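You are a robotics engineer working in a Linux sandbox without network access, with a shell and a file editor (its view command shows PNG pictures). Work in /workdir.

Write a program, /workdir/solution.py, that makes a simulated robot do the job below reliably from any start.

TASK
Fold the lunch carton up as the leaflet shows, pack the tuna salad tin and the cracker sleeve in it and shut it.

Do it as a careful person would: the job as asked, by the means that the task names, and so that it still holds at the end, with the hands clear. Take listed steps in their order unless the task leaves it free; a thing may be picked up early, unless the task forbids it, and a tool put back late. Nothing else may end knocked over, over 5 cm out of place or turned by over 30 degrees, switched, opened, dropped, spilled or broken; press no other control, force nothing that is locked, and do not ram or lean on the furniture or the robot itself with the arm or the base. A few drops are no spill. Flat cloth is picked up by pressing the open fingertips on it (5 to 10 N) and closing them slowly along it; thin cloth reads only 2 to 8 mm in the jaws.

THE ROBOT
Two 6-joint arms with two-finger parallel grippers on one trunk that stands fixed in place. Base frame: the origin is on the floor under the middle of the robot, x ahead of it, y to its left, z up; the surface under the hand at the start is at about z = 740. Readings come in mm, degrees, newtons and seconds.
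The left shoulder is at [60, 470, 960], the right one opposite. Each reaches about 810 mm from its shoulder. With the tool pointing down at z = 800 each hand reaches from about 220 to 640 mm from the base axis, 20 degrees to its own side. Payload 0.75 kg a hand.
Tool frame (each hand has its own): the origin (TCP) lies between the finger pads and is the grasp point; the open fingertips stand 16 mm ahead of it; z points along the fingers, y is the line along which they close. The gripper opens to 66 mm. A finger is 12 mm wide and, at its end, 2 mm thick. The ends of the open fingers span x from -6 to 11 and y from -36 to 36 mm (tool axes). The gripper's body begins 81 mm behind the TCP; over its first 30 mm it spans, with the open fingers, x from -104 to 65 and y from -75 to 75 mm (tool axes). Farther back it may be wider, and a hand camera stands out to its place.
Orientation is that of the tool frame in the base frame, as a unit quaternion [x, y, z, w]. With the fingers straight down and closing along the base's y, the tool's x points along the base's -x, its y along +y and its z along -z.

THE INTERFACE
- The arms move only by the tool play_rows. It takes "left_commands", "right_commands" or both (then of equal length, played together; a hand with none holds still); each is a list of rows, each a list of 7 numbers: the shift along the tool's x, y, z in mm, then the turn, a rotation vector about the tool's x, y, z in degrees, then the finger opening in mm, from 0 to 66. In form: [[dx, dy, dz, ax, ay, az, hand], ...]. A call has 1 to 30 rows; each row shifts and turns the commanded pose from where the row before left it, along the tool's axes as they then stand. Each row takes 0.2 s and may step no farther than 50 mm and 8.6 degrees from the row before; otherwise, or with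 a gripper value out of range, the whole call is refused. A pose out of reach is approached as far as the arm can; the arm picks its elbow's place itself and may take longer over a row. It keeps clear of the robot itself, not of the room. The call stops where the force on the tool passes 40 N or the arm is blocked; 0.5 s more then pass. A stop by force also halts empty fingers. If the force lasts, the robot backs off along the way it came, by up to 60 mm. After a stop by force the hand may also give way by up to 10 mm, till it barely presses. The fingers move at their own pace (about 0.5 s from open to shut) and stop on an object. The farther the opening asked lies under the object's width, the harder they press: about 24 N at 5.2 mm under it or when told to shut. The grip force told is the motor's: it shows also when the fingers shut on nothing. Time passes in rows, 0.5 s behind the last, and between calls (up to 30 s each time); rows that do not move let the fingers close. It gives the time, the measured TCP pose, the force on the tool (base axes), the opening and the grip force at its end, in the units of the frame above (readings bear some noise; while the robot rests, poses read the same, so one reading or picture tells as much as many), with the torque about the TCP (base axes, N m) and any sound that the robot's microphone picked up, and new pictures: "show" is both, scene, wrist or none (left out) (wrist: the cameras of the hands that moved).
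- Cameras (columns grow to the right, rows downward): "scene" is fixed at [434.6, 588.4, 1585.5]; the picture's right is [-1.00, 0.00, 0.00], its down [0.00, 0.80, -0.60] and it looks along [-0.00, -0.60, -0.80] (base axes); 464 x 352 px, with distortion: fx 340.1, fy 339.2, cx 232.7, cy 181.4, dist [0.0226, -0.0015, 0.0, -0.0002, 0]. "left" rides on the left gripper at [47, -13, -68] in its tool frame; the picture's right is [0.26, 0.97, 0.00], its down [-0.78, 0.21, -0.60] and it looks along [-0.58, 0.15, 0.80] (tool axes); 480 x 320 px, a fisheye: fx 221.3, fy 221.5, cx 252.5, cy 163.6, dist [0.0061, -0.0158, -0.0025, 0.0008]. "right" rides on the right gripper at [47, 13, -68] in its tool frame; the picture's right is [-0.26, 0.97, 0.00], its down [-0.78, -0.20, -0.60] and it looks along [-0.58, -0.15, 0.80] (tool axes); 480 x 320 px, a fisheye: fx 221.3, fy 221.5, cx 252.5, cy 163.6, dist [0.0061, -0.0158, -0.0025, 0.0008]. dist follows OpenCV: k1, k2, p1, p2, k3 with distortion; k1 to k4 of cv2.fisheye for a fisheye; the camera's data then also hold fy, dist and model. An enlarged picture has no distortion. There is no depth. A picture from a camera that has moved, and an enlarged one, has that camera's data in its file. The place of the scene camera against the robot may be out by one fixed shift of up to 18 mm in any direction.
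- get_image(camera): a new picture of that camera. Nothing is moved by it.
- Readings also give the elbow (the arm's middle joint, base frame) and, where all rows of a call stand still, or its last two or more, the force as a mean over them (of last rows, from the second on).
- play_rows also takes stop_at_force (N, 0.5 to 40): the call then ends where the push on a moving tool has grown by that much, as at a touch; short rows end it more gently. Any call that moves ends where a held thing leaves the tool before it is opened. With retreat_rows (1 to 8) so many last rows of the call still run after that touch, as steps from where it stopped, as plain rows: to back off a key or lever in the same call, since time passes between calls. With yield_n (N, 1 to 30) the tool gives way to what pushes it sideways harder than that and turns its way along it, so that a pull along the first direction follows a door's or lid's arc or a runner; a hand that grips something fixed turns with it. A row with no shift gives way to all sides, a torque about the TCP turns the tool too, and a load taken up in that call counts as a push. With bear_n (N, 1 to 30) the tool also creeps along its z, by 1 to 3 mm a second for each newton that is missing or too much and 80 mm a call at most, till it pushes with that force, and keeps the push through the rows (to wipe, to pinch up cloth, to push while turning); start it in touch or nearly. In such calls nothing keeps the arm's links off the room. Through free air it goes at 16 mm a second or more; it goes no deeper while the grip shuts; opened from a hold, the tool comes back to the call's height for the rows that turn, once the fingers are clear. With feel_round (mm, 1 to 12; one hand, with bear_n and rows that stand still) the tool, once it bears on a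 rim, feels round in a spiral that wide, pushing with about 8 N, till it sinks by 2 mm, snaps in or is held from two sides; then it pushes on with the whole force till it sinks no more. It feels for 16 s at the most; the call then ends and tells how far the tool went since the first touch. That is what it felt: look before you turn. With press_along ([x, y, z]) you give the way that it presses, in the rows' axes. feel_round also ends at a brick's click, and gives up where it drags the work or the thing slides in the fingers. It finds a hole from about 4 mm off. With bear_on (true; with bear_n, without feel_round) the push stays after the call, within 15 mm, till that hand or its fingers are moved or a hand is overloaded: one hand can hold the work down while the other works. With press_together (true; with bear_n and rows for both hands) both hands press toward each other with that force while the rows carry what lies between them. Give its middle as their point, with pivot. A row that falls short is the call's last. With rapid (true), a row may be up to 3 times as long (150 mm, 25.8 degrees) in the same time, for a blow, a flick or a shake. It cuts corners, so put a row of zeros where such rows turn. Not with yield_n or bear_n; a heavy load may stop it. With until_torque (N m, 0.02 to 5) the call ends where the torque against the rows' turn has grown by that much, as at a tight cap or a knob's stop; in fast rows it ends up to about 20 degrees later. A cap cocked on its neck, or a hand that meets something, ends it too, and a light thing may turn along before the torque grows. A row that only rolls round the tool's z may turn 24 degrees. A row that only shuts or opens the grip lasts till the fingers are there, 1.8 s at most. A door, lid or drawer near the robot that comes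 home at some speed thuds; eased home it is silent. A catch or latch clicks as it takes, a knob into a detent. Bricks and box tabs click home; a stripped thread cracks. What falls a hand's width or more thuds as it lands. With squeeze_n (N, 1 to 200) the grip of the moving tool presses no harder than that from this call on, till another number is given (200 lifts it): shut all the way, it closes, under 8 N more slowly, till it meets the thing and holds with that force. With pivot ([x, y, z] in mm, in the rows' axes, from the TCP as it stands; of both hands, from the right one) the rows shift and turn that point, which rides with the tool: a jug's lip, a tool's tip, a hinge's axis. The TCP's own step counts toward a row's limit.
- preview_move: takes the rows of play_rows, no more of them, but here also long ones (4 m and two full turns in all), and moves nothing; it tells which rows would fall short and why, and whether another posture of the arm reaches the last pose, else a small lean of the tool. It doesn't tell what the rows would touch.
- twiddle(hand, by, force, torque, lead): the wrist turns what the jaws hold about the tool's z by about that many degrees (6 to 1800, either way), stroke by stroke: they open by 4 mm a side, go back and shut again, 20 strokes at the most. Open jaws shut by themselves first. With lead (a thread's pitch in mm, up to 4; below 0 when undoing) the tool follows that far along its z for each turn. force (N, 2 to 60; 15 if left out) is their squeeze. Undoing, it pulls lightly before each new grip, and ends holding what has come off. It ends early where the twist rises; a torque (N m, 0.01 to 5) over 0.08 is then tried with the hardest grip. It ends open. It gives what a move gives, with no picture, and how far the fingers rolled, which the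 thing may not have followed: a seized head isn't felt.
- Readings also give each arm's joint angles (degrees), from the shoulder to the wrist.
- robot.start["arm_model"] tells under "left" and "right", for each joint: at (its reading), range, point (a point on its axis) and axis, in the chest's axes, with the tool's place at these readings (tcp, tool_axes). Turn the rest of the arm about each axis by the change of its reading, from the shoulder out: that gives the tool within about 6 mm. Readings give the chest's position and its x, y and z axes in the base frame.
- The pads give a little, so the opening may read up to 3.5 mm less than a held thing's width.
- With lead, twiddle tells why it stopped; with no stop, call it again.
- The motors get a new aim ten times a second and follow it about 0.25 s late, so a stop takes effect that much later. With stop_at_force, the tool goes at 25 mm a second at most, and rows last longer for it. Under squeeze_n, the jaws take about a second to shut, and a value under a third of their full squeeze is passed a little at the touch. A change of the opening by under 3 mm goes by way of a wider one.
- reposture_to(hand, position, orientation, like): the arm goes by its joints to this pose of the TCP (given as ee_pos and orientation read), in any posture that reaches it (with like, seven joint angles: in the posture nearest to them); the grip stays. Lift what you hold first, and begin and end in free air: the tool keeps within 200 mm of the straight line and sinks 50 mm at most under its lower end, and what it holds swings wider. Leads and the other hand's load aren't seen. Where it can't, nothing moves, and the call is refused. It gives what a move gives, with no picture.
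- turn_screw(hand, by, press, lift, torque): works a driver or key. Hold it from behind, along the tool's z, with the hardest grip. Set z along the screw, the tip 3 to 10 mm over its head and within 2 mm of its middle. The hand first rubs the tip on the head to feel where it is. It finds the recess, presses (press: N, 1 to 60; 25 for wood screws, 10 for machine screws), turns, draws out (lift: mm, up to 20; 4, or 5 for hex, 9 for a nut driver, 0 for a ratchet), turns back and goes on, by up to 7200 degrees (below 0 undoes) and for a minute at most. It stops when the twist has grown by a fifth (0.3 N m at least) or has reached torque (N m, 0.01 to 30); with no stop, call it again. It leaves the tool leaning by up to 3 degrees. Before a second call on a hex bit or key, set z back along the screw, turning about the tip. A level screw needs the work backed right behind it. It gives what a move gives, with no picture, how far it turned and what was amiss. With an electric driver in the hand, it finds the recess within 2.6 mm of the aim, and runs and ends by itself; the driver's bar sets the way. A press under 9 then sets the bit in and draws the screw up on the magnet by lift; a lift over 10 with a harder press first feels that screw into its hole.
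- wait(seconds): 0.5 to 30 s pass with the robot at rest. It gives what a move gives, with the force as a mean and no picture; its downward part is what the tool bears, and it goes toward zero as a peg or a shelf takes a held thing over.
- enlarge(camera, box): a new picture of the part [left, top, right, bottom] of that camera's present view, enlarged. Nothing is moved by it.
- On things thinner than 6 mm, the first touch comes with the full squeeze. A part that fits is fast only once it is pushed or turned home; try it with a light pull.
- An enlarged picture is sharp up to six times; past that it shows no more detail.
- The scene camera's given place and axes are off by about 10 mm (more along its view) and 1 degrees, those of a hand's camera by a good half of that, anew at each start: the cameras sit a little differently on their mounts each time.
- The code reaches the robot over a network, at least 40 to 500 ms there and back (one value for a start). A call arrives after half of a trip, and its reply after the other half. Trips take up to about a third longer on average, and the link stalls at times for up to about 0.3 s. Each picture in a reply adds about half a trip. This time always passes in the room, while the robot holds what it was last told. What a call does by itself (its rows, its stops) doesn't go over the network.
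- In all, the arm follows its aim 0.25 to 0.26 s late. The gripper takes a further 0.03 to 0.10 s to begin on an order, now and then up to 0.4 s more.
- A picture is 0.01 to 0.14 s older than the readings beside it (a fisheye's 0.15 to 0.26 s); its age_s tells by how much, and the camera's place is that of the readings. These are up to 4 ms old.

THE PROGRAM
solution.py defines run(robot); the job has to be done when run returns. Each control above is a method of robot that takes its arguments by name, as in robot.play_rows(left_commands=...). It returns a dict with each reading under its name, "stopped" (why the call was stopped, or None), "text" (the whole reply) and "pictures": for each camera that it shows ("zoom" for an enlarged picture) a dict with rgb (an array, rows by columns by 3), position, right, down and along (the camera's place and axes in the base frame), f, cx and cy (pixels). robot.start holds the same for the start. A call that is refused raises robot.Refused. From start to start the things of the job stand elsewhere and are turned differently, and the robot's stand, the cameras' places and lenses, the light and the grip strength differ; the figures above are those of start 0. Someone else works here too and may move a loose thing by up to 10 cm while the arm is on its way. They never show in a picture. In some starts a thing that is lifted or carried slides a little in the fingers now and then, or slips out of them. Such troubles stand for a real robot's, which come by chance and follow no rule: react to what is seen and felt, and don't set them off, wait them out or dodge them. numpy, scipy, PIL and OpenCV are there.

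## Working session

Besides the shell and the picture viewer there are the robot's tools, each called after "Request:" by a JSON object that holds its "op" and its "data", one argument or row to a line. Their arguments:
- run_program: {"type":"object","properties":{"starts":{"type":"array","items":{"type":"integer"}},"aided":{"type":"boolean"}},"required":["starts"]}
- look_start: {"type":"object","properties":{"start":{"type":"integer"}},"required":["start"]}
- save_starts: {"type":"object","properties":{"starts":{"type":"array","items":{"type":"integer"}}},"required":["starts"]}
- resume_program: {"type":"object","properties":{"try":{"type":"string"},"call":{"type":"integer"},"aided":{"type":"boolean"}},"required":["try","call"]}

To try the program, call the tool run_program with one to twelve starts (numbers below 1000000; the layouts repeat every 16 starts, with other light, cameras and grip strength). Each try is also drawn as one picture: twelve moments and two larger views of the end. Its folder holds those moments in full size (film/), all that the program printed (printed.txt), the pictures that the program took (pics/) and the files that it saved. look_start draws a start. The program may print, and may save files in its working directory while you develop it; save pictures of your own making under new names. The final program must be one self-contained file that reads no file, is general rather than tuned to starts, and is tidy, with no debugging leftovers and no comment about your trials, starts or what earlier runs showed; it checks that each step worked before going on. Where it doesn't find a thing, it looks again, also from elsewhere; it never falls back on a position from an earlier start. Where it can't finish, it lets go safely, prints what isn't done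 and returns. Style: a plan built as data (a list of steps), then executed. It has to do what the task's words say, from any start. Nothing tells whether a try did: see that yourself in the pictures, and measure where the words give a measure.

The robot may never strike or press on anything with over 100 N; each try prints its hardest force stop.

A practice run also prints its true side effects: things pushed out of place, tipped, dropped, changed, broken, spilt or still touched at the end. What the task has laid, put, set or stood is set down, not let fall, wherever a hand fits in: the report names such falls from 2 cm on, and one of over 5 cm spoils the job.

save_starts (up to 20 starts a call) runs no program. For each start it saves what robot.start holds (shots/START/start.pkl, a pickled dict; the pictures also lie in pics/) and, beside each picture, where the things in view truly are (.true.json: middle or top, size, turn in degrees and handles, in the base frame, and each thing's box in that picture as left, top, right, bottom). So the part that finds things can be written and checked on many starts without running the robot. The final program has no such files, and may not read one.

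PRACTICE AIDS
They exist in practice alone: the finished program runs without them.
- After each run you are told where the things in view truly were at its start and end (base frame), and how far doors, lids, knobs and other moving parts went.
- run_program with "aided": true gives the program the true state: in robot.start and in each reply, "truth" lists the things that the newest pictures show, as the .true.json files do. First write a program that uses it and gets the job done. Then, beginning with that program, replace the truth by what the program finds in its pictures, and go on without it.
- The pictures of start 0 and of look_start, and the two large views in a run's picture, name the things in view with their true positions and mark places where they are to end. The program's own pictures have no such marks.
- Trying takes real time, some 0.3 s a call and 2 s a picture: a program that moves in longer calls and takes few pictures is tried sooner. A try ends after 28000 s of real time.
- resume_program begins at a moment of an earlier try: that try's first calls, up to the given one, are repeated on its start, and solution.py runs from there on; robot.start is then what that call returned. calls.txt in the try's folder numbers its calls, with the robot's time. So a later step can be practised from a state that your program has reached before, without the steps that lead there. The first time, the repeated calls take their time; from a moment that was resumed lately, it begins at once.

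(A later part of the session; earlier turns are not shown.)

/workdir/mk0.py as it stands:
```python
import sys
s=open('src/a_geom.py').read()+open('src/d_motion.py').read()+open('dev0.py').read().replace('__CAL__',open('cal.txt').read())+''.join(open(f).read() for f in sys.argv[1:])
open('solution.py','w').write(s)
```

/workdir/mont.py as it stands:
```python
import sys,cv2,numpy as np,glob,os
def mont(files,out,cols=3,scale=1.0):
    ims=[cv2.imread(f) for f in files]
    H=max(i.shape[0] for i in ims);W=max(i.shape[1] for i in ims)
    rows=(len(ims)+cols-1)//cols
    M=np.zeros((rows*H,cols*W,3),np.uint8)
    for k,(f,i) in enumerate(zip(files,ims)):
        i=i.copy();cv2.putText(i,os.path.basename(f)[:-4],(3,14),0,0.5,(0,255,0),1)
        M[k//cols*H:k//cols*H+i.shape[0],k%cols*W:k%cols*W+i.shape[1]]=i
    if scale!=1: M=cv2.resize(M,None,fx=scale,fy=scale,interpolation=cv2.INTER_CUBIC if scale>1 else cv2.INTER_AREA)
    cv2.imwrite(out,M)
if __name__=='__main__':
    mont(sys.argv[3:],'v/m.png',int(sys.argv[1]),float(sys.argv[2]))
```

Request:
{"op": "resume_program", "data": {
  "try": "067_start0",
  "call": 361,
  "aided": true
}}

```text
start 0: the program ran to its end; ended at 901 s after 125 calls; force stops 0; side effects: lunch carton front is still touched; lunch carton lid is still touched; lunch carton flap is still touched; lunch carton left side is still touched; lc tin does not stay where it was left; lunch carton does not stay where it was left; picture: runs/068_start0/film.png
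truly, at the start (base frame, mm): lunch carton middle [382.0, -1.0, 741.0], turned -92.0 degrees; tuna salad tin middle [433.0, 342.0, 749.0], turned -69.0 degrees; lunch carton inside top [386.0, -1.0, 743.0], turned -92.0 degrees; cracker sleeve middle [360.0, -313.0, 749.0], turned -81.0 degrees; lunch carton left front ear middle [306.0, 102.0, 741.0], turned to -0.0 degrees (shut 90.0, open 0.0); lunch carton left outer wall middle [386.0, 114.0, 741.0], turned to -0.0 degrees (shut 90.0, open 0.0); lunch carton left wall top middle [387.0, 148.0, 741.0], turned to -0.0 degrees (shut 90.0, open 0.0); lunch carton left inner wall middle [388.0, 182.0, 741.0], turned to -0.0 degrees (shut 90.0, open 0.0); lunch carton right wall top middle [377.0, -151.0, 741.0], turned to -0.0 degrees (shut 90.0, open 0.0); lunch carton right front ear middle [300.0, -100.0, 741.0], turned to -0.0 degrees (shut 90.0, open 0.0); lunch carton right inner wall middle [376.0, -185.0, 741.0], turned to -0.0 degrees (shut 90.0, open 0.0); lunch carton right outer wall middle [378.0, -116.0, 741.0], turned to -0.0 degrees (shut 90.0, open 0.0); lunch carton front wall middle [302.0, 1.0, 741.0], turned to 0.0 degrees (shut 90.0, open 0.0); lunch carton left back ear middle [464.0, 97.0, 741.0], turned to 0.0 degrees (shut 90.0, open 0.0); lunch carton right back ear middle [458.0, -105.0, 741.0], turned to 0.0 degrees (shut 90.0, open 0.0); lunch carton back wall middle [463.0, -4.0, 741.0], turned to -0.0 degrees (shut 90.0, open 0.0)
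truly, at the end (base frame, mm): lunch carton middle [233.0, 247.0, 754.0], turned -82.0 degrees; cracker sleeve middle [237.0, 276.0, 761.0], turned -173.0 degrees; lunch carton tuck flap middle [256.0, 265.0, 907.0], turned to 88.4 degrees (shut 90.0, open 0.0); lunch carton lid middle [285.0, 264.0, 859.0], turned to 4.8 degrees (shut 90.0, open 0.0); lunch carton right lid wing middle [272.0, 191.0, 865.0], turned to 91.4 degrees (shut 90.0, open 0.0); lunch carton left lid wing middle [252.0, 332.0, 852.0], turned to 91.4 degrees (shut 90.0, open 0.0); lunch carton right wall top middle [249.0, 175.0, 824.0], turned to 94.6 degrees (shut 90.0, open 0.0); lunch carton back wall middle [284.0, 257.0, 781.0], turned to 91.2 degrees (shut 90.0, open 0.0); lunch carton left wall top middle [228.0, 333.0, 809.0], turned to 93.1 degrees (shut 90.0, open 0.0); lunch carton right inner wall middle [246.0, 175.0, 793.0], turned to 84.7 degrees (shut 90.0, open 0.0); lunch carton front wall middle [186.0, 244.0, 790.0], turned to 87.9 degrees (shut 90.0, open 0.0); lunch carton right outer wall middle [247.0, 168.0, 794.0], turned to 89.6 degrees (shut 90.0, open 0.0); lunch carton left outer wall middle [225.0, 333.0, 778.0], turned to 89.6 degrees (shut 90.0, open 0.0)
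truly, parts that move: lunch carton left front ear turns from 90 (shut) to 0 (open) degrees: -0 at the start, -0 to 91.1 on the way, 89.4 at the end; lunch carton left outer wall turns from 90 (shut) to 0 (open) degrees: -0 at the start, -0 to 90.4 on the way, 89.6 at the end; lunch carton left wall top turns from 90 (shut) to 0 (open) degrees: -0 at the start, -0 to 94.2 on the way, 93.1 at the end; lunch carton left inner wall turns from 90 (shut) to 0 (open) degrees: -0 at the start, -0 to 89.2 on the way, 86.2 at the end; lunch carton right wall top turns from 90 (shut) to 0 (open) degrees: -0 at the start, -0 to 94.9 on the way, 94.6 at the end; lunch carton right front ear turns from 90 (shut) to 0 (open) degrees: -0 at the start, -0 to 89.8 on the way, 89.4 at the end; lunch carton right inner wall turns from 90 (shut) to 0 (open) degrees: -0 at the start, -0 to 90.8 on the way, 84.7 at the end; lunch carton right outer wall turns from 90 (shut) to 0 (open) degrees: -0 at the start, -0 to 90 on the way, 89.6 at the end
ridgehold t 750.2 at [-16.  -71.1  65.5] miss [-3.  -0.2 -2.5] F [-2.  -0.5 16.9] g 43.6
l grip t 761.7 at [ 60.8  94.9 115. ] miss [-0.3  0.9 -1.3] F [ 5.5 -0.9  0.7] g 2.0
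  LOOK  [356.9  28.1] 1.5 0 F=88 L=-4 llw=108 lwt=94 riw=85 rlw=91 rwt=95
  LOOK rel [356.9  28.3] 1.6 0 B=85 F=88 llw=55 lwt=94 riw=85 rlw=91 rwt=95
  LOOK  [356.9  28.1] 1.5 0 F=88 llw=134 lwt=94 riw=85 rlw=91 rwt=95
  LOOK rel [356.9  28.3] 1.6 0 B=85 F=88 llw=92 lwt=94 riw=85 rlw=91 rwt=95
l grip t 799.9 at [ 67.8  -5.9 178.6] miss [ 0.2 -0.9  0.7] F [ 8.3 -7.1 -0.5] g 2.0
  LOOK  [357.   28.1] 1.4 0 B=85 F=88 T=98 llw=92 lwt=94 riw=85 rlw=91 rwt=95
  LOOK rel [357.   28.1] 1.4 0 B=85 F=88 T=49 llw=92 lwt=94 riw=85 rlw=91 rwt=95
  LOOK  [355.   25.8] 2.2 0 B=85 F=88 T=49 llw=92 lwt=94 riw=85 rlw=91 rwt=95
[array([  2.2, -48. ,  12. ]), array([ 3.9, 24. , 12. ])]
  LOOK  [355.   25.8] 2.2 0 B=85 F=88 T=49 llw=92 lwt=94 riw=85 rlw=91 rwt=95
l tuck t 821.8 at [ 46.  -18.7 153.9] miss [0.3 1.3 3.8] F [0.5 0.1 5.4] g 48.2
l 65 t 825.5 at [  3.3 -19.6 125.4] miss [3.1 0.5 3.9] F [ 5.4 -5.9  3.1] g 46.1
  LOOK  [355.   25.8] 2.2 0 B=91 F=88 L=20 T=112 llw=92 lwt=93 riw=84 rlw=91 rwt=95
l 55 t 828.1 at [ -1.7 -19.6 114.6] miss [4.2 0.6 5.3] F [ 4.8 -4.6  2.2] g 43.9
  LOOK  [355.   25.8] 2.2 0 B=91 F=88 L=27 T=119 llw=92 lwt=93 riw=84 rlw=91 rwt=95
l 46 t 830.6 at [ -6.4 -19.5 106.3] miss [5.1 0.7 6.7] F [ 4.  -4.8  2.1] g 44.2
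  LOOK  [348.   25.2] 4.1 0 B=91 F=88 L=31 T=126 llw=92 lwt=93 riw=84 rlw=92 rwt=95
l 36 t 837.8 at [-10.3 -18.8  90.7] miss [5.3 1.6 2.7] F [0.1 1.  5.6] g 47.3
  LOOK  [344.  25.] 4.8 0 B=91 F=88 L=44 T=126 llw=92 lwt=93 riw=84 rlw=92 rwt=95
l 28 t 840.5 at [-12.2 -18.6  82.3] miss [5.  1.9 3.8] F [ 1.5 -0.2  5.3] g 46.9
  LOOK  [341.  25.] 4.8 0 B=91 F=88 L=52 T=128 llw=92 lwt=93 riw=85 rlw=92 rwt=95
  LOOK  [324.   17.8] 6.3 0 B=91 F=88 L=33 T=111 llw=92 lwt=93 riw=85 rlw=92 rwt=95
l press t 846.9 at [-14.4 -25.2  79.5] miss [23.8 -2.7 18.5] F [ 2.8  7.4 14.6] g 66.0
  LOOK  [306.2  12.3] 7.6 0 B=91 F=88 L=32 T=117 llw=92 lwt=93 riw=85 rlw=91 rwt=95
  LOOK  [305.3  11.3] 7.9 0 B=91 F=88 L=32 T=117 llw=92 lwt=93 riw=85 rlw=91 rwt=95
  LOOK  [287.2  15.3] 7.6 0 B=91 F=88 L=18 T=78 llw=92 lwt=93 riw=85 rlw=91 rwt=95
  LOOK  [287.3  15.3] 7.9 0 B=91 F=88 L=18 T=73 llw=91 lwt=93 riw=85 rlw=91 rwt=95
  LOOK  [287.3  15.3] 7.9 0 B=91 F=88 L=18 T=73 llw=91 lwt=93 riw=85 rlw=91 rwt=95
  LOOK  [233. 247.] 7.6 8 B=91 F=88 L=5 T=88 liw=86 llw=91 lwt=93 riw=85 rlw=91 rwt=95
```

```bash
cd /workdir && head -10 runs/068_start0/printed.txt | cut -c1-140; P=runs/068_start0/pics; python3 mont.py 3 1 $(ls $P/*_right.png | sed -n '3p;4p') $(ls $P/*_right.png | tail -10 | sed -n '1p;2p;3p;5p')
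```

```text
  LOOK  [356.8  29. ] 1.0 0 
  LOOK  [356.8  29. ] 1.0 0 
[365.0, -236.0, 749.0] [ 365. -236.  740.]
r grip t 649.2 at [   1.  -250.7    8. ] miss [-0.6  0.6  0. ] F [-4.1 -1.9  2.5] g 47.0
  LOOK  [357.   28.9] 1.2 0 B=83 F=88
r down t 667.4 at [16.  26.8 22.2] miss [ 0.1 -0.2 -0.8] F [0.3 0.4 2. ] g 47.0
  LOOK  [356.8  29. ] 1.1 0 B=83 F=88
  LOOK  [357.   28.9] 1.2 0 B=83 F=88
[ 4.6 25.  12. ] -179.0 0
l ridgehold t 686.3 at [-14.8  70.8  66. ] miss [-1.8 -0.2 -2. ] F [-5.   4.1 19.4] g 44.2
```

View /workdir/v/m.png

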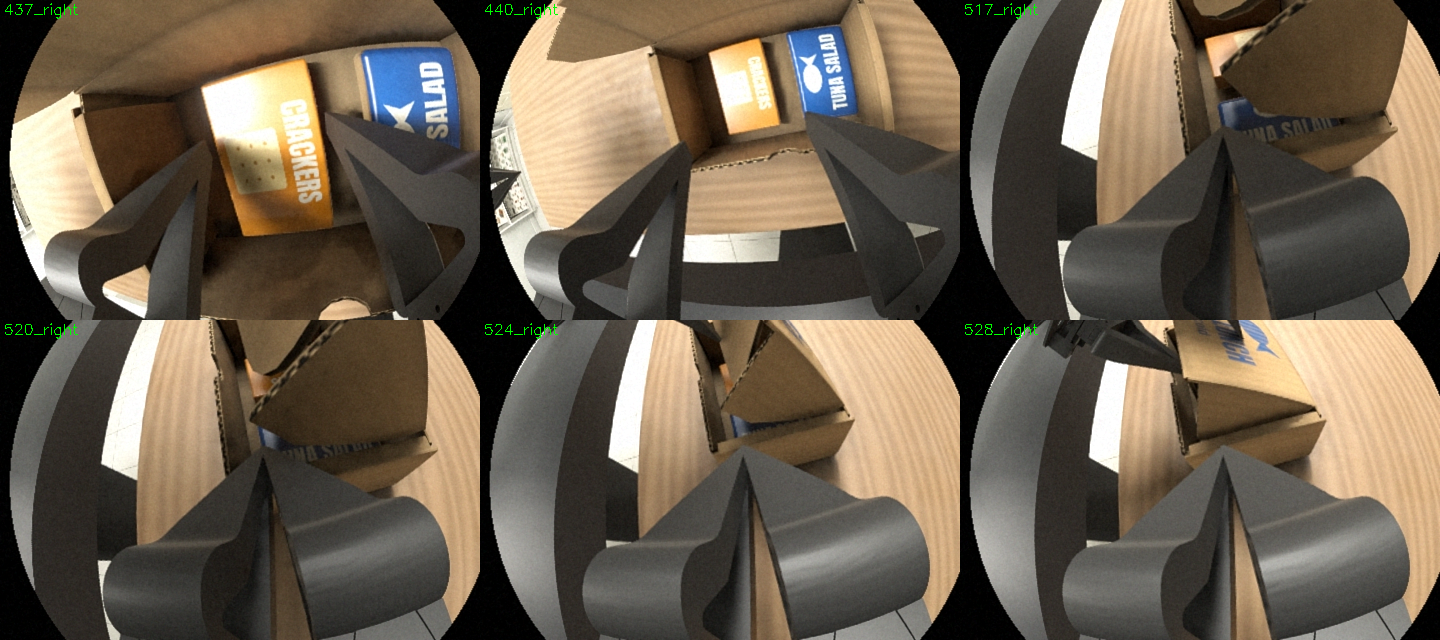

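```bash
cd /workdir; ls; wc -l src/* s3.py dev0.py mk0.py dry.py geo.py vis0.py
```

```text
cal.txt
cal_out.pkl
dev0.py
dry.py
e.py
e_back.py
e_ears.py
e_roll.py
e_side.py
g1.py
geo.py
lastrun.sh
lib0.py
lib1.py
mk0.py
mont.py
ov.py
pics
runs
s1.py
s2.py
s3.py
shots
solution.py
src
start0
t1.py
t2.py
t3.py
t4.py
t5.py
t6.py
t7.py
tools.py
v
vis0.py
   89 src/a_geom.py
  117 src/b_carton.py
  175 src/d_motion.py
  220 s3.py
   56 dev0.py
    3 mk0.py
   54 dry.py
   68 geo.py
   76 vis0.py
  858 total
```

```bash
cd /workdir; cat src/a_geom.py src/b_carton.py src/d_motion.py
```

```text
import cv2
import numpy as np
from scipy.spatial.transform import Rotation

TABLE = 740.0
HANDS = ("left", "right")
SIGN = {"left": 1, "right": -1}
OTHER = {"left": "right", "right": "left"}
X, Y, Z = np.eye(3)


# ---------------------------------------------------------------- geometry

def turn(axis, degrees):
    """Rotation matrix about a unit axis."""
    return cv2.Rodrigues(np.asarray(axis, float) * np.radians(degrees))[0]


def rotvec(matrix):
    """Rotation vector of a matrix, in degrees."""
    return Rotation.from_matrix(matrix).as_rotvec(degrees=True)


def unit(vector):
    return vector / (np.linalg.norm(vector, axis=-1, keepdims=True) + 1e-12)


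def aim(azimuth, tilt, roll=0.0):
    """Tool axes with the fingers tilted from straight down toward an azimuth."""
    return turn(Z, azimuth) @ turn(Y, 180 - tilt) @ turn(Z, roll)


# -------------------------------------------------------------- kinematics

UPPER_ARM, FOREARM, HAND = np.array([59.55, 0.0, 300.0]), 300.0, 199.7
JOINT_RANGE = np.array([[-175, 175], [-104, 70], [2, 178], [-175, 175], [-105, 126], [-175, 175]])


def shoulder(hand):
    return np.array([60.0, 470.0 * SIGN[hand], 960.0])


def forward(hand, q):
    """TCP, tool axes, and a point and an axis for each joint."""
    base = turn(Z, q[0])
    elbow = shoulder(hand) + base @ turn(Y, q[1]) @ UPPER_ARM
    fore = base @ turn(Y, q[1] + q[2] - 90) @ turn(X, q[3])
    wrist = elbow + FOREARM * fore[:, 0]
    tool = fore @ turn(Y, q[4]) @ turn(X, q[5]) @ turn(Y, 90)
    points = np.array([shoulder(hand), shoulder(hand), elbow, wrist, wrist, wrist])
    axes = np.array([Z, base[:, 1], base[:, 1], fore[:, 0], fore[:, 1], tool[:, 2]])
    return wrist + HAND * tool[:, 2], tool, points, axes


def inverse(hand, tcp, tool, forearm_roll=0.0):
    """Joint angles with the forearm rolled near the given angle, or None if out of reach.

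    Where the wrist is almost straight, the tool points a little astray rather than the forearm swinging round.
    """
    d = tcp - HAND * tool[:, 2] - shoulder(hand)
    upper, far = np.linalg.norm(UPPER_ARM), np.linalg.norm(d)
    if far > upper + FOREARM - 2:
        return None
    rise = np.arcsin(d[2] / far)
    at_shoulder = np.arccos((upper ** 2 + far ** 2 - FOREARM ** 2) / (2 * upper * far))
    at_wrist = np.arccos((FOREARM ** 2 + far ** 2 - upper ** 2) / (2 * FOREARM * far))
    swing = np.degrees(np.arctan2(d[1], d[0]))
    lift = np.degrees(np.arctan2(UPPER_ARM[2], UPPER_ARM[0]) - rise - at_shoulder)
    dip = np.degrees(at_wrist - rise)
    m = (turn(Z, swing) @ turn(Y, dip)).T @ tool @ turn(Y, -90)
    rolls = np.radians(forearm_roll + np.arange(-100, 100, 0.2))
    astray = m[1, 0] * np.cos(rolls) + m[2, 0] * np.sin(rolls)
    roll = np.degrees(rolls[np.argmin(astray ** 2 + (rolls - np.radians(forearm_roll)) ** 2 / 120)])
    m = turn(X, -roll) @ m
    bend = np.degrees(np.arctan2(-m[2, 0], m[0, 0]))
    m = turn(Y, -bend) @ m
    return np.array([swing, lift, dip + 90 - lift, roll, bend, np.degrees(np.arctan2(m[2, 1], m[2, 2]))])


def joints_of(reply, hand):
    """The read joint angles, counted the same way round for both arms."""
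    q = np.array(reply[hand + "_joint angles"], float)[[0, 1, 3, 4, 5, 6]]
    q[[0, 3, 5]] *= -SIGN[hand]
    return q


def pose_of(reply, hand):
    return (np.array(reply[hand + "_ee_pos"], float),
            Rotation.from_quat(reply[hand + "_orientation"]).as_matrix())


# ------------------------------------------------------------ carton model
# Carton frame: u toward the lid, v to the left, z up from the table, origin under the floor's middle.

HALF_CARD = 1.45
WALL_U, SIDE_V, EAR_V, WING_V, WALL_HEIGHT = 48.9, 83.3, 80.0, 72.0, 63.5


def carton_panels():
    """For each panel: parent, a point of its crease, the crease's axis and its flat outline."""
    def both_sides(half):
        return half + [(u, -v) for u, v in reversed(half)]

    panels = {
        "floor": (None, (0, 0), Y, both_sides([(-48.9, 83.3), (48.9, 83.3)])),
        "front": ("floor", (-48.9, 0), Y, both_sides(
            [(-101, 3), (-105.5, 9), (-111.1, 10.5), (-111.1, 80), (-48.9, 80)])),
        "back": ("floor", (48.9, 0), -Y, both_sides([(48.9, 80), (112.4, 80)])),
        "lid": ("back", (112.4, 0), -Y, both_sides([(112.4, 72), (206.4, 72)])),
        "tuck": ("lid", (206.4, 0), -Y, both_sides(
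            [(206.4, 67.5), (241, 67.4), (249.2, 65.7), (256.1, 61.1), (261, 54.3), (263.1, 46)])),
    }
    ear = [(52.3, 80), (52.5, 120), (56, 124.1), (94, 124.1), (108.4, 99), (109.8, 80)]
    for side, s in SIGN.items():
        flaps = {
            "front ear": ("front", 80, [(-u, v) for u, v in ear]),
            "back ear": ("back", 80, ear),
            "outer": ("floor", 83.3, [(-48.9, 83.3), (-49.6, 88), (-50.2, 146.4),
                                      (50.2, 146.4), (49.6, 88), (48.9, 83.3)]),
            "top": (side + " outer", 146.4, [(-46, 146.4), (-46, 153.1), (46, 153.1), (46, 146.4)]),
            "inner": (side + " top", 153.1, [(-46, 153.1), (-43.5, 212.3), (-11, 212.3), (-9, 215),
                                             (9, 215), (11, 212.3), (43.5, 212.3), (46, 153.1)]),
            "wing": ("lid", 72, [(115, 72), (117, 84), (123.7, 97), (137, 112.1),
                                 (154.5, 125.2), (181, 125.2), (200, 72)]),
        }
        for name, (parent, crease, outline) in flaps.items():
            panels[side + " " + name] = (parent, (0, s * crease), s * X, [(u, s * v) for u, v in outline])
    return panels


PANELS = carton_panels()
NAMES = list(PANELS)
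PARENT = [NAMES.index(p[0]) if p[0] else -1 for p in PANELS.values()]
CREASE_POINT = np.array([[*p[1], HALF_CARD] for p in PANELS.values()])
CREASE_AXIS = np.array([p[2] for p in PANELS.values()])


def blank_cells(flat):
    """Row and column of flat points in the half-millimetre map of the blank."""
    cell = np.clip(np.rint((np.asarray(flat)[..., :2] + [150, 250]) * 2), 0, 999).astype(np.int32)
    return cell[..., 1], cell[..., 0]


def blank_map():
    """Map of the flat blank that holds each panel's number plus one."""
    labels = np.zeros((1000, 1000), np.uint8)
    for k, panel in enumerate(PANELS.values()):
        cv2.fillPoly(labels, [np.stack(blank_cells(panel[3])[::-1], 1)], k + 1)
    return labels


def carried_by():
    """Entry [k, j] tells whether folding crease j moves panel k."""
    table = np.eye(len(NAMES))
    for k, parent in enumerate(PARENT[1:], 1):
        table[k] += table[parent]
    return table


BLANK = blank_map()
CARRIED = carried_by()


def edge_samples():
    """Points along the panels' outlines: panel, flat place, tangent, outward normal, neighbour."""
    lines = []
    for k, panel in enumerate(PANELS.values()):
        outline = np.array(panel[3], np.float32)
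        if cv2.contourArea(outline, True) < 0:
            outline = outline[::-1]
        lines += [(k, a, b, False) for a, b in zip(outline, np.roll(outline, -1, 0))]
    for s in (1, -1):
        lines += [(0, s * np.array([10.5, 74.3]), s * np.array([-10.5, 74.3]), True),
                  (0, s * np.array([-10.5, 79.1]), s * np.array([10.5, 79.1]), True)]
    samples = []
    for k, a, b, slot in lines:
        length, along = np.linalg.norm(b - a), unit(b - a)
        out = np.array([along[1], -along[0]])
        for s in np.linspace(2.5, length - 2.5, int(length / 4)) if length > 7 else ():
            point = a + s * along
            beside = -1 if slot else int(BLANK[blank_cells(point + 1.1 * out)]) - 1
            samples.append((k, [*point, HALF_CARD], [*along, 0], [*out, 0], beside))
    return [np.array(column) for column in zip(*samples)]


EDGE_PANEL, EDGE_POINT, EDGE_ALONG, EDGE_OUT, EDGE_BESIDE = edge_samples()


def panel_frames(angles, axes=np.eye(3), origin=np.zeros(3)):
    """Rotation and shift that take each panel from the flat blank to its folded place."""
    folds = Rotation.from_rotvec(CREASE_AXIS * np.radians(angles)[:, None]).as_matrix()
    rotations, shifts = [axes], [origin]
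    for k, parent in enumerate(PARENT[1:], 1):
        rotations.append(rotations[parent] @ folds[k])
        shifts.append(shifts[parent] + (rotations[parent] - rotations[k]) @ CREASE_POINT[k])
    return np.array(rotations), np.array(shifts)


def hidden_by_card(points, owners, eye, rotations, shifts):
    """Whether a panel other than its owner lies between each point and the eye."""
    start = (points[None] - shifts[:, None]) @ rotations
    ray = unit(eye - points)[None] @ rotations
    far = (HALF_CARD - start[..., 2]) / np.where(abs(ray[..., 2]) < 1e-6, 1e-6, ray[..., 2])
    panel = np.arange(len(NAMES))[:, None]
    hit = BLANK[blank_cells(start + far[..., None] * ray)] == panel + 1
    return (hit & (far > 1.0) & (panel != owners[None])).any(0)


# ------------------------------------------------------------------ motion

FINGERTIP = np.array([2.0, 0.0, 16.0])
JOINT_LAG = np.array([0.25, 0.65, 0.41, 0.18, 0.05, 0.4])      # degrees that friction holds a joint back
JOINT_SAG = np.array([0.0, 0.17, 0.25, 0.9, 0.45, 0.0])        # degrees per N m of the arm's own weight
JOINT_STIFFNESS = np.array([1.7, 4.6, 4.1, 1.6, 1.7, 0.18])    # N m per degree
OPEN = 66.0


def sag(hand, q):
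    """How far the joints droop under the arm's weight."""
    _, axes, points, joint_axes = forward(hand, q)
    torques = np.cross(joint_axes, points[3] + 47 * axes[:, 2] - points) @ (-9.3 * Z)
    torques[1] += np.cross(joint_axes[1], points[2] - points[1]) @ (-8.9 * Z)
    return JOINT_SAG * torques / 1000


class Trouble(Exception):
    """A step could not be carried out."""


class Pose:
    """Point between the fingertips, tool axes, finger opening and the force to push with."""

    def __init__(self, tip, axes, gap, push=(0, 0, 0)):
        self.tip, self.axes, self.gap, self.push = np.array(tip, float), axes, gap, np.array(push, float)

    def but(self, shift=(0, 0, 0), gap=None, push=(0, 0, 0)):
        return Pose(self.tip + shift, self.axes, self.gap if gap is None else gap, push)

    def back(self, distance, gap=None):
        return self.but(-distance * self.axes[:, 2], gap)


class Arms:
    """Moves the fingertips to true poses, allowing for the arms' errors and their joints' lag."""

    def __init__(self, robot, model):
        self.robot, self.model, self.reply = robot, model, robot.start
        self.command, self.aimed, self.lead, self.goal = {}, {}, {}, {}
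        self.roll = {hand: self.joints(hand)[3] for hand in HANDS}
        self.gap = {hand: min(OPEN, robot.start[hand + "_finger_gap"]) for hand in HANDS}
        self.heard = ""
        for hand in HANDS:
            self.anchor(hand)

    def joints(self, hand):
        return joints_of(self.reply, hand)

    def pose(self, hand):
        tcp, axes = self.model.tool(hand, self.joints(hand))
        return Pose(tcp + axes @ FINGERTIP, axes, self.reply[hand + "_finger_gap"])

    def force(self, hand):
        return np.array(self.reply[hand + "_contact_force"], float)

    def resync(self, hand):
        q = self.joints(hand)
        self.command[hand] = forward(hand, q - sag(hand, q))[:2]
        self.aimed[hand], self.lead[hand] = q, np.zeros(6)
        self.goal[hand] = self.pose(hand).but(gap=self.gap[hand])

    def anchor(self, hand):
        """In free air: commands the present pose outright, so that later rows count from a known one."""
        self.resync(hand)
        self.command[hand] = pose_of(self.reply, hand)
        self.reply = self.robot.reposture_to(
            hand=hand, position=list(self.reply[hand + "_ee_pos"]),
            orientation=list(self.reply[hand + "_orientation"]), like=list(self.reply[hand + "_joint angles"]))

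    def joints_for(self, hand, pose, roll):
        q = self.model.joints_for(hand, pose.tip - pose.axes @ FINGERTIP, pose.axes, roll)
        return None if q is None or (q < JOINT_RANGE[:, 0]).any() or (q > JOINT_RANGE[:, 1]).any() else q

    def solve(self, hand, pose):
        q = self.joints_for(hand, pose, self.roll[hand])
        if q is None:
            raise Trouble(f"the {hand} hand can't reach {pose.tip.round()}")
        return q

    def choose_wrist(self, hand, poses):
        """Sets the forearm's roll about which the wrist runs most calmly through these poses."""
        options = []
        for roll in range(-150, 151, 15):
            track = [self.joints_for(hand, pose, roll) for pose in poses]
            if all(q is not None for q in track):
                track = np.array(track)
                strain = np.maximum(abs(track[:, [3, 5]]) - 130, 0).max()
                swing = abs(np.diff(track[:, 3])).sum() + abs(track[:, 3] - roll).max()
                options.append((abs(track[0] - self.aimed[hand]).max() / 2 + 2 * swing + 4 * strain, roll))
        if not options:
            raise Trouble(f"the {hand} hand can't work at {poses[-1].tip.round()}")
        self.roll[hand] = min(options)[1]

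    def row(self, hand, q, pose):
        """The row that commands these joint angles, plus what it takes to push as the pose asks."""
        tcp, axes, points, joint_axes = forward(hand, q)
        torques = np.cross(joint_axes, tcp + axes @ FINGERTIP - points) @ pose.push / 1000
        tcp, axes = forward(hand, q + self.lead[hand] - sag(hand, q) + torques / JOINT_STIFFNESS)[:2]
        last_tcp, last_axes = self.command[hand]
        self.command[hand], self.aimed[hand] = (tcp, axes), q
        self.goal[hand], self.gap[hand] = pose, pose.gap
        return [float(x) for x in (*((tcp - last_tcp) @ last_axes), *rotvec(last_axes.T @ axes), pose.gap)]

    def row_count(self, hand, end, step):
        swing = abs(self.solve(hand, end) - self.aimed[hand]).max()
        turned = np.linalg.norm(rotvec(self.goal[hand].axes.T @ end.axes))
        far = np.linalg.norm(end.tip - self.goal[hand].tip)
        return int(max(far / step, turned / 7, swing / 7)) + 1

    def rows_to(self, hand, end, count):
        """Rows that take the tip along a straight line while the joints turn evenly."""
        start, first, last = self.goal[hand], self.aimed[hand], self.solve(hand, end)
        rows = []
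        for s in np.arange(1, count + 1) / count:
            tip, q = start.tip + s * (end.tip - start.tip), first + s * (last - first)
            for _ in range(4):
                tcp, axes = self.model.tool(hand, q)
                points, joint_axes = forward(hand, q)[2:]
                levers = np.cross(joint_axes[:3], tip - points[:3]).T
                q[:3] += np.degrees(np.linalg.solve(levers, tip - tcp - axes @ FINGERTIP))
            pose = Pose(tip, axes, end.gap, start.push + s * (end.push - start.push))
            self.lead[hand] = np.clip(self.lead[hand] + 4 * (q - self.aimed[hand]), -JOINT_LAG, JOINT_LAG)
            rows.append(self.row(hand, q, pose))
        return rows

    def play(self, rows, **options):
        """Plays rows for one hand or both; tells whether they ran to their end."""
        for first in range(0, len(next(iter(rows.values()))), 30):
            part = {hand + "_commands": rows[hand][first:first + 30] for hand in rows}
            size = np.array(list(part.values()))
            rapid = (np.linalg.norm(size[..., :3], axis=-1).max() > 49
                     or np.linalg.norm(size[..., 3:6], axis=-1).max() > 8.5)
            self.reply = self.robot.play_rows(**part, **options, **({"rapid": True} if rapid else {}))
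            self.heard += self.reply["text"]
            if self.reply["stopped"] or "out of reach" in self.reply["text"]:
                for hand in HANDS:
                    self.resync(hand)
                return False
        return True

    def move(self, paths, step=35.0, **options):
        """Moves hands through their poses, the n-th poses of both together, by step mm a row."""
        rows = {hand: [] for hand in paths}
        for n in range(max(map(len, paths.values()))):
            ends = {hand: path[min(n, len(path) - 1)] for hand, path in paths.items()}
            count = max(self.row_count(hand, end, step) for hand, end in ends.items())
            for hand, end in ends.items():
                rows[hand] += self.rows_to(hand, end, count)
        if not self.play(rows, **options):
            return False
        for hand in paths:
            if abs(self.joints(hand)[3] - self.aimed[hand][3]) > 45:
                print("BRANCH", hand, self.joints(hand), self.aimed[hand])
        return True

    def go(self, hand, *poses, **options):
        return self.move({hand: poses}, **options)

    def miss(self, hand):
        return self.pose(hand).tip - self.goal[hand].tip

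    def settle(self, hand, within=1.0, tries=3):
        """Nudges a free hand on until it reads at its goal."""
        for _ in range(tries):
            if np.linalg.norm(self.miss(hand)) < within:
                break
            error = self.aimed[hand] - self.joints(hand)
            onward = np.sign(error) == np.sign(self.lead[hand])
            turning = ~onward & (abs(error) > 0.12)
            self.lead[hand] += error * onward
            self.lead[hand][turning] = (np.sign(error) * JOINT_LAG)[turning]
            self.play({hand: [self.row(hand, self.aimed[hand], self.goal[hand])]})
```

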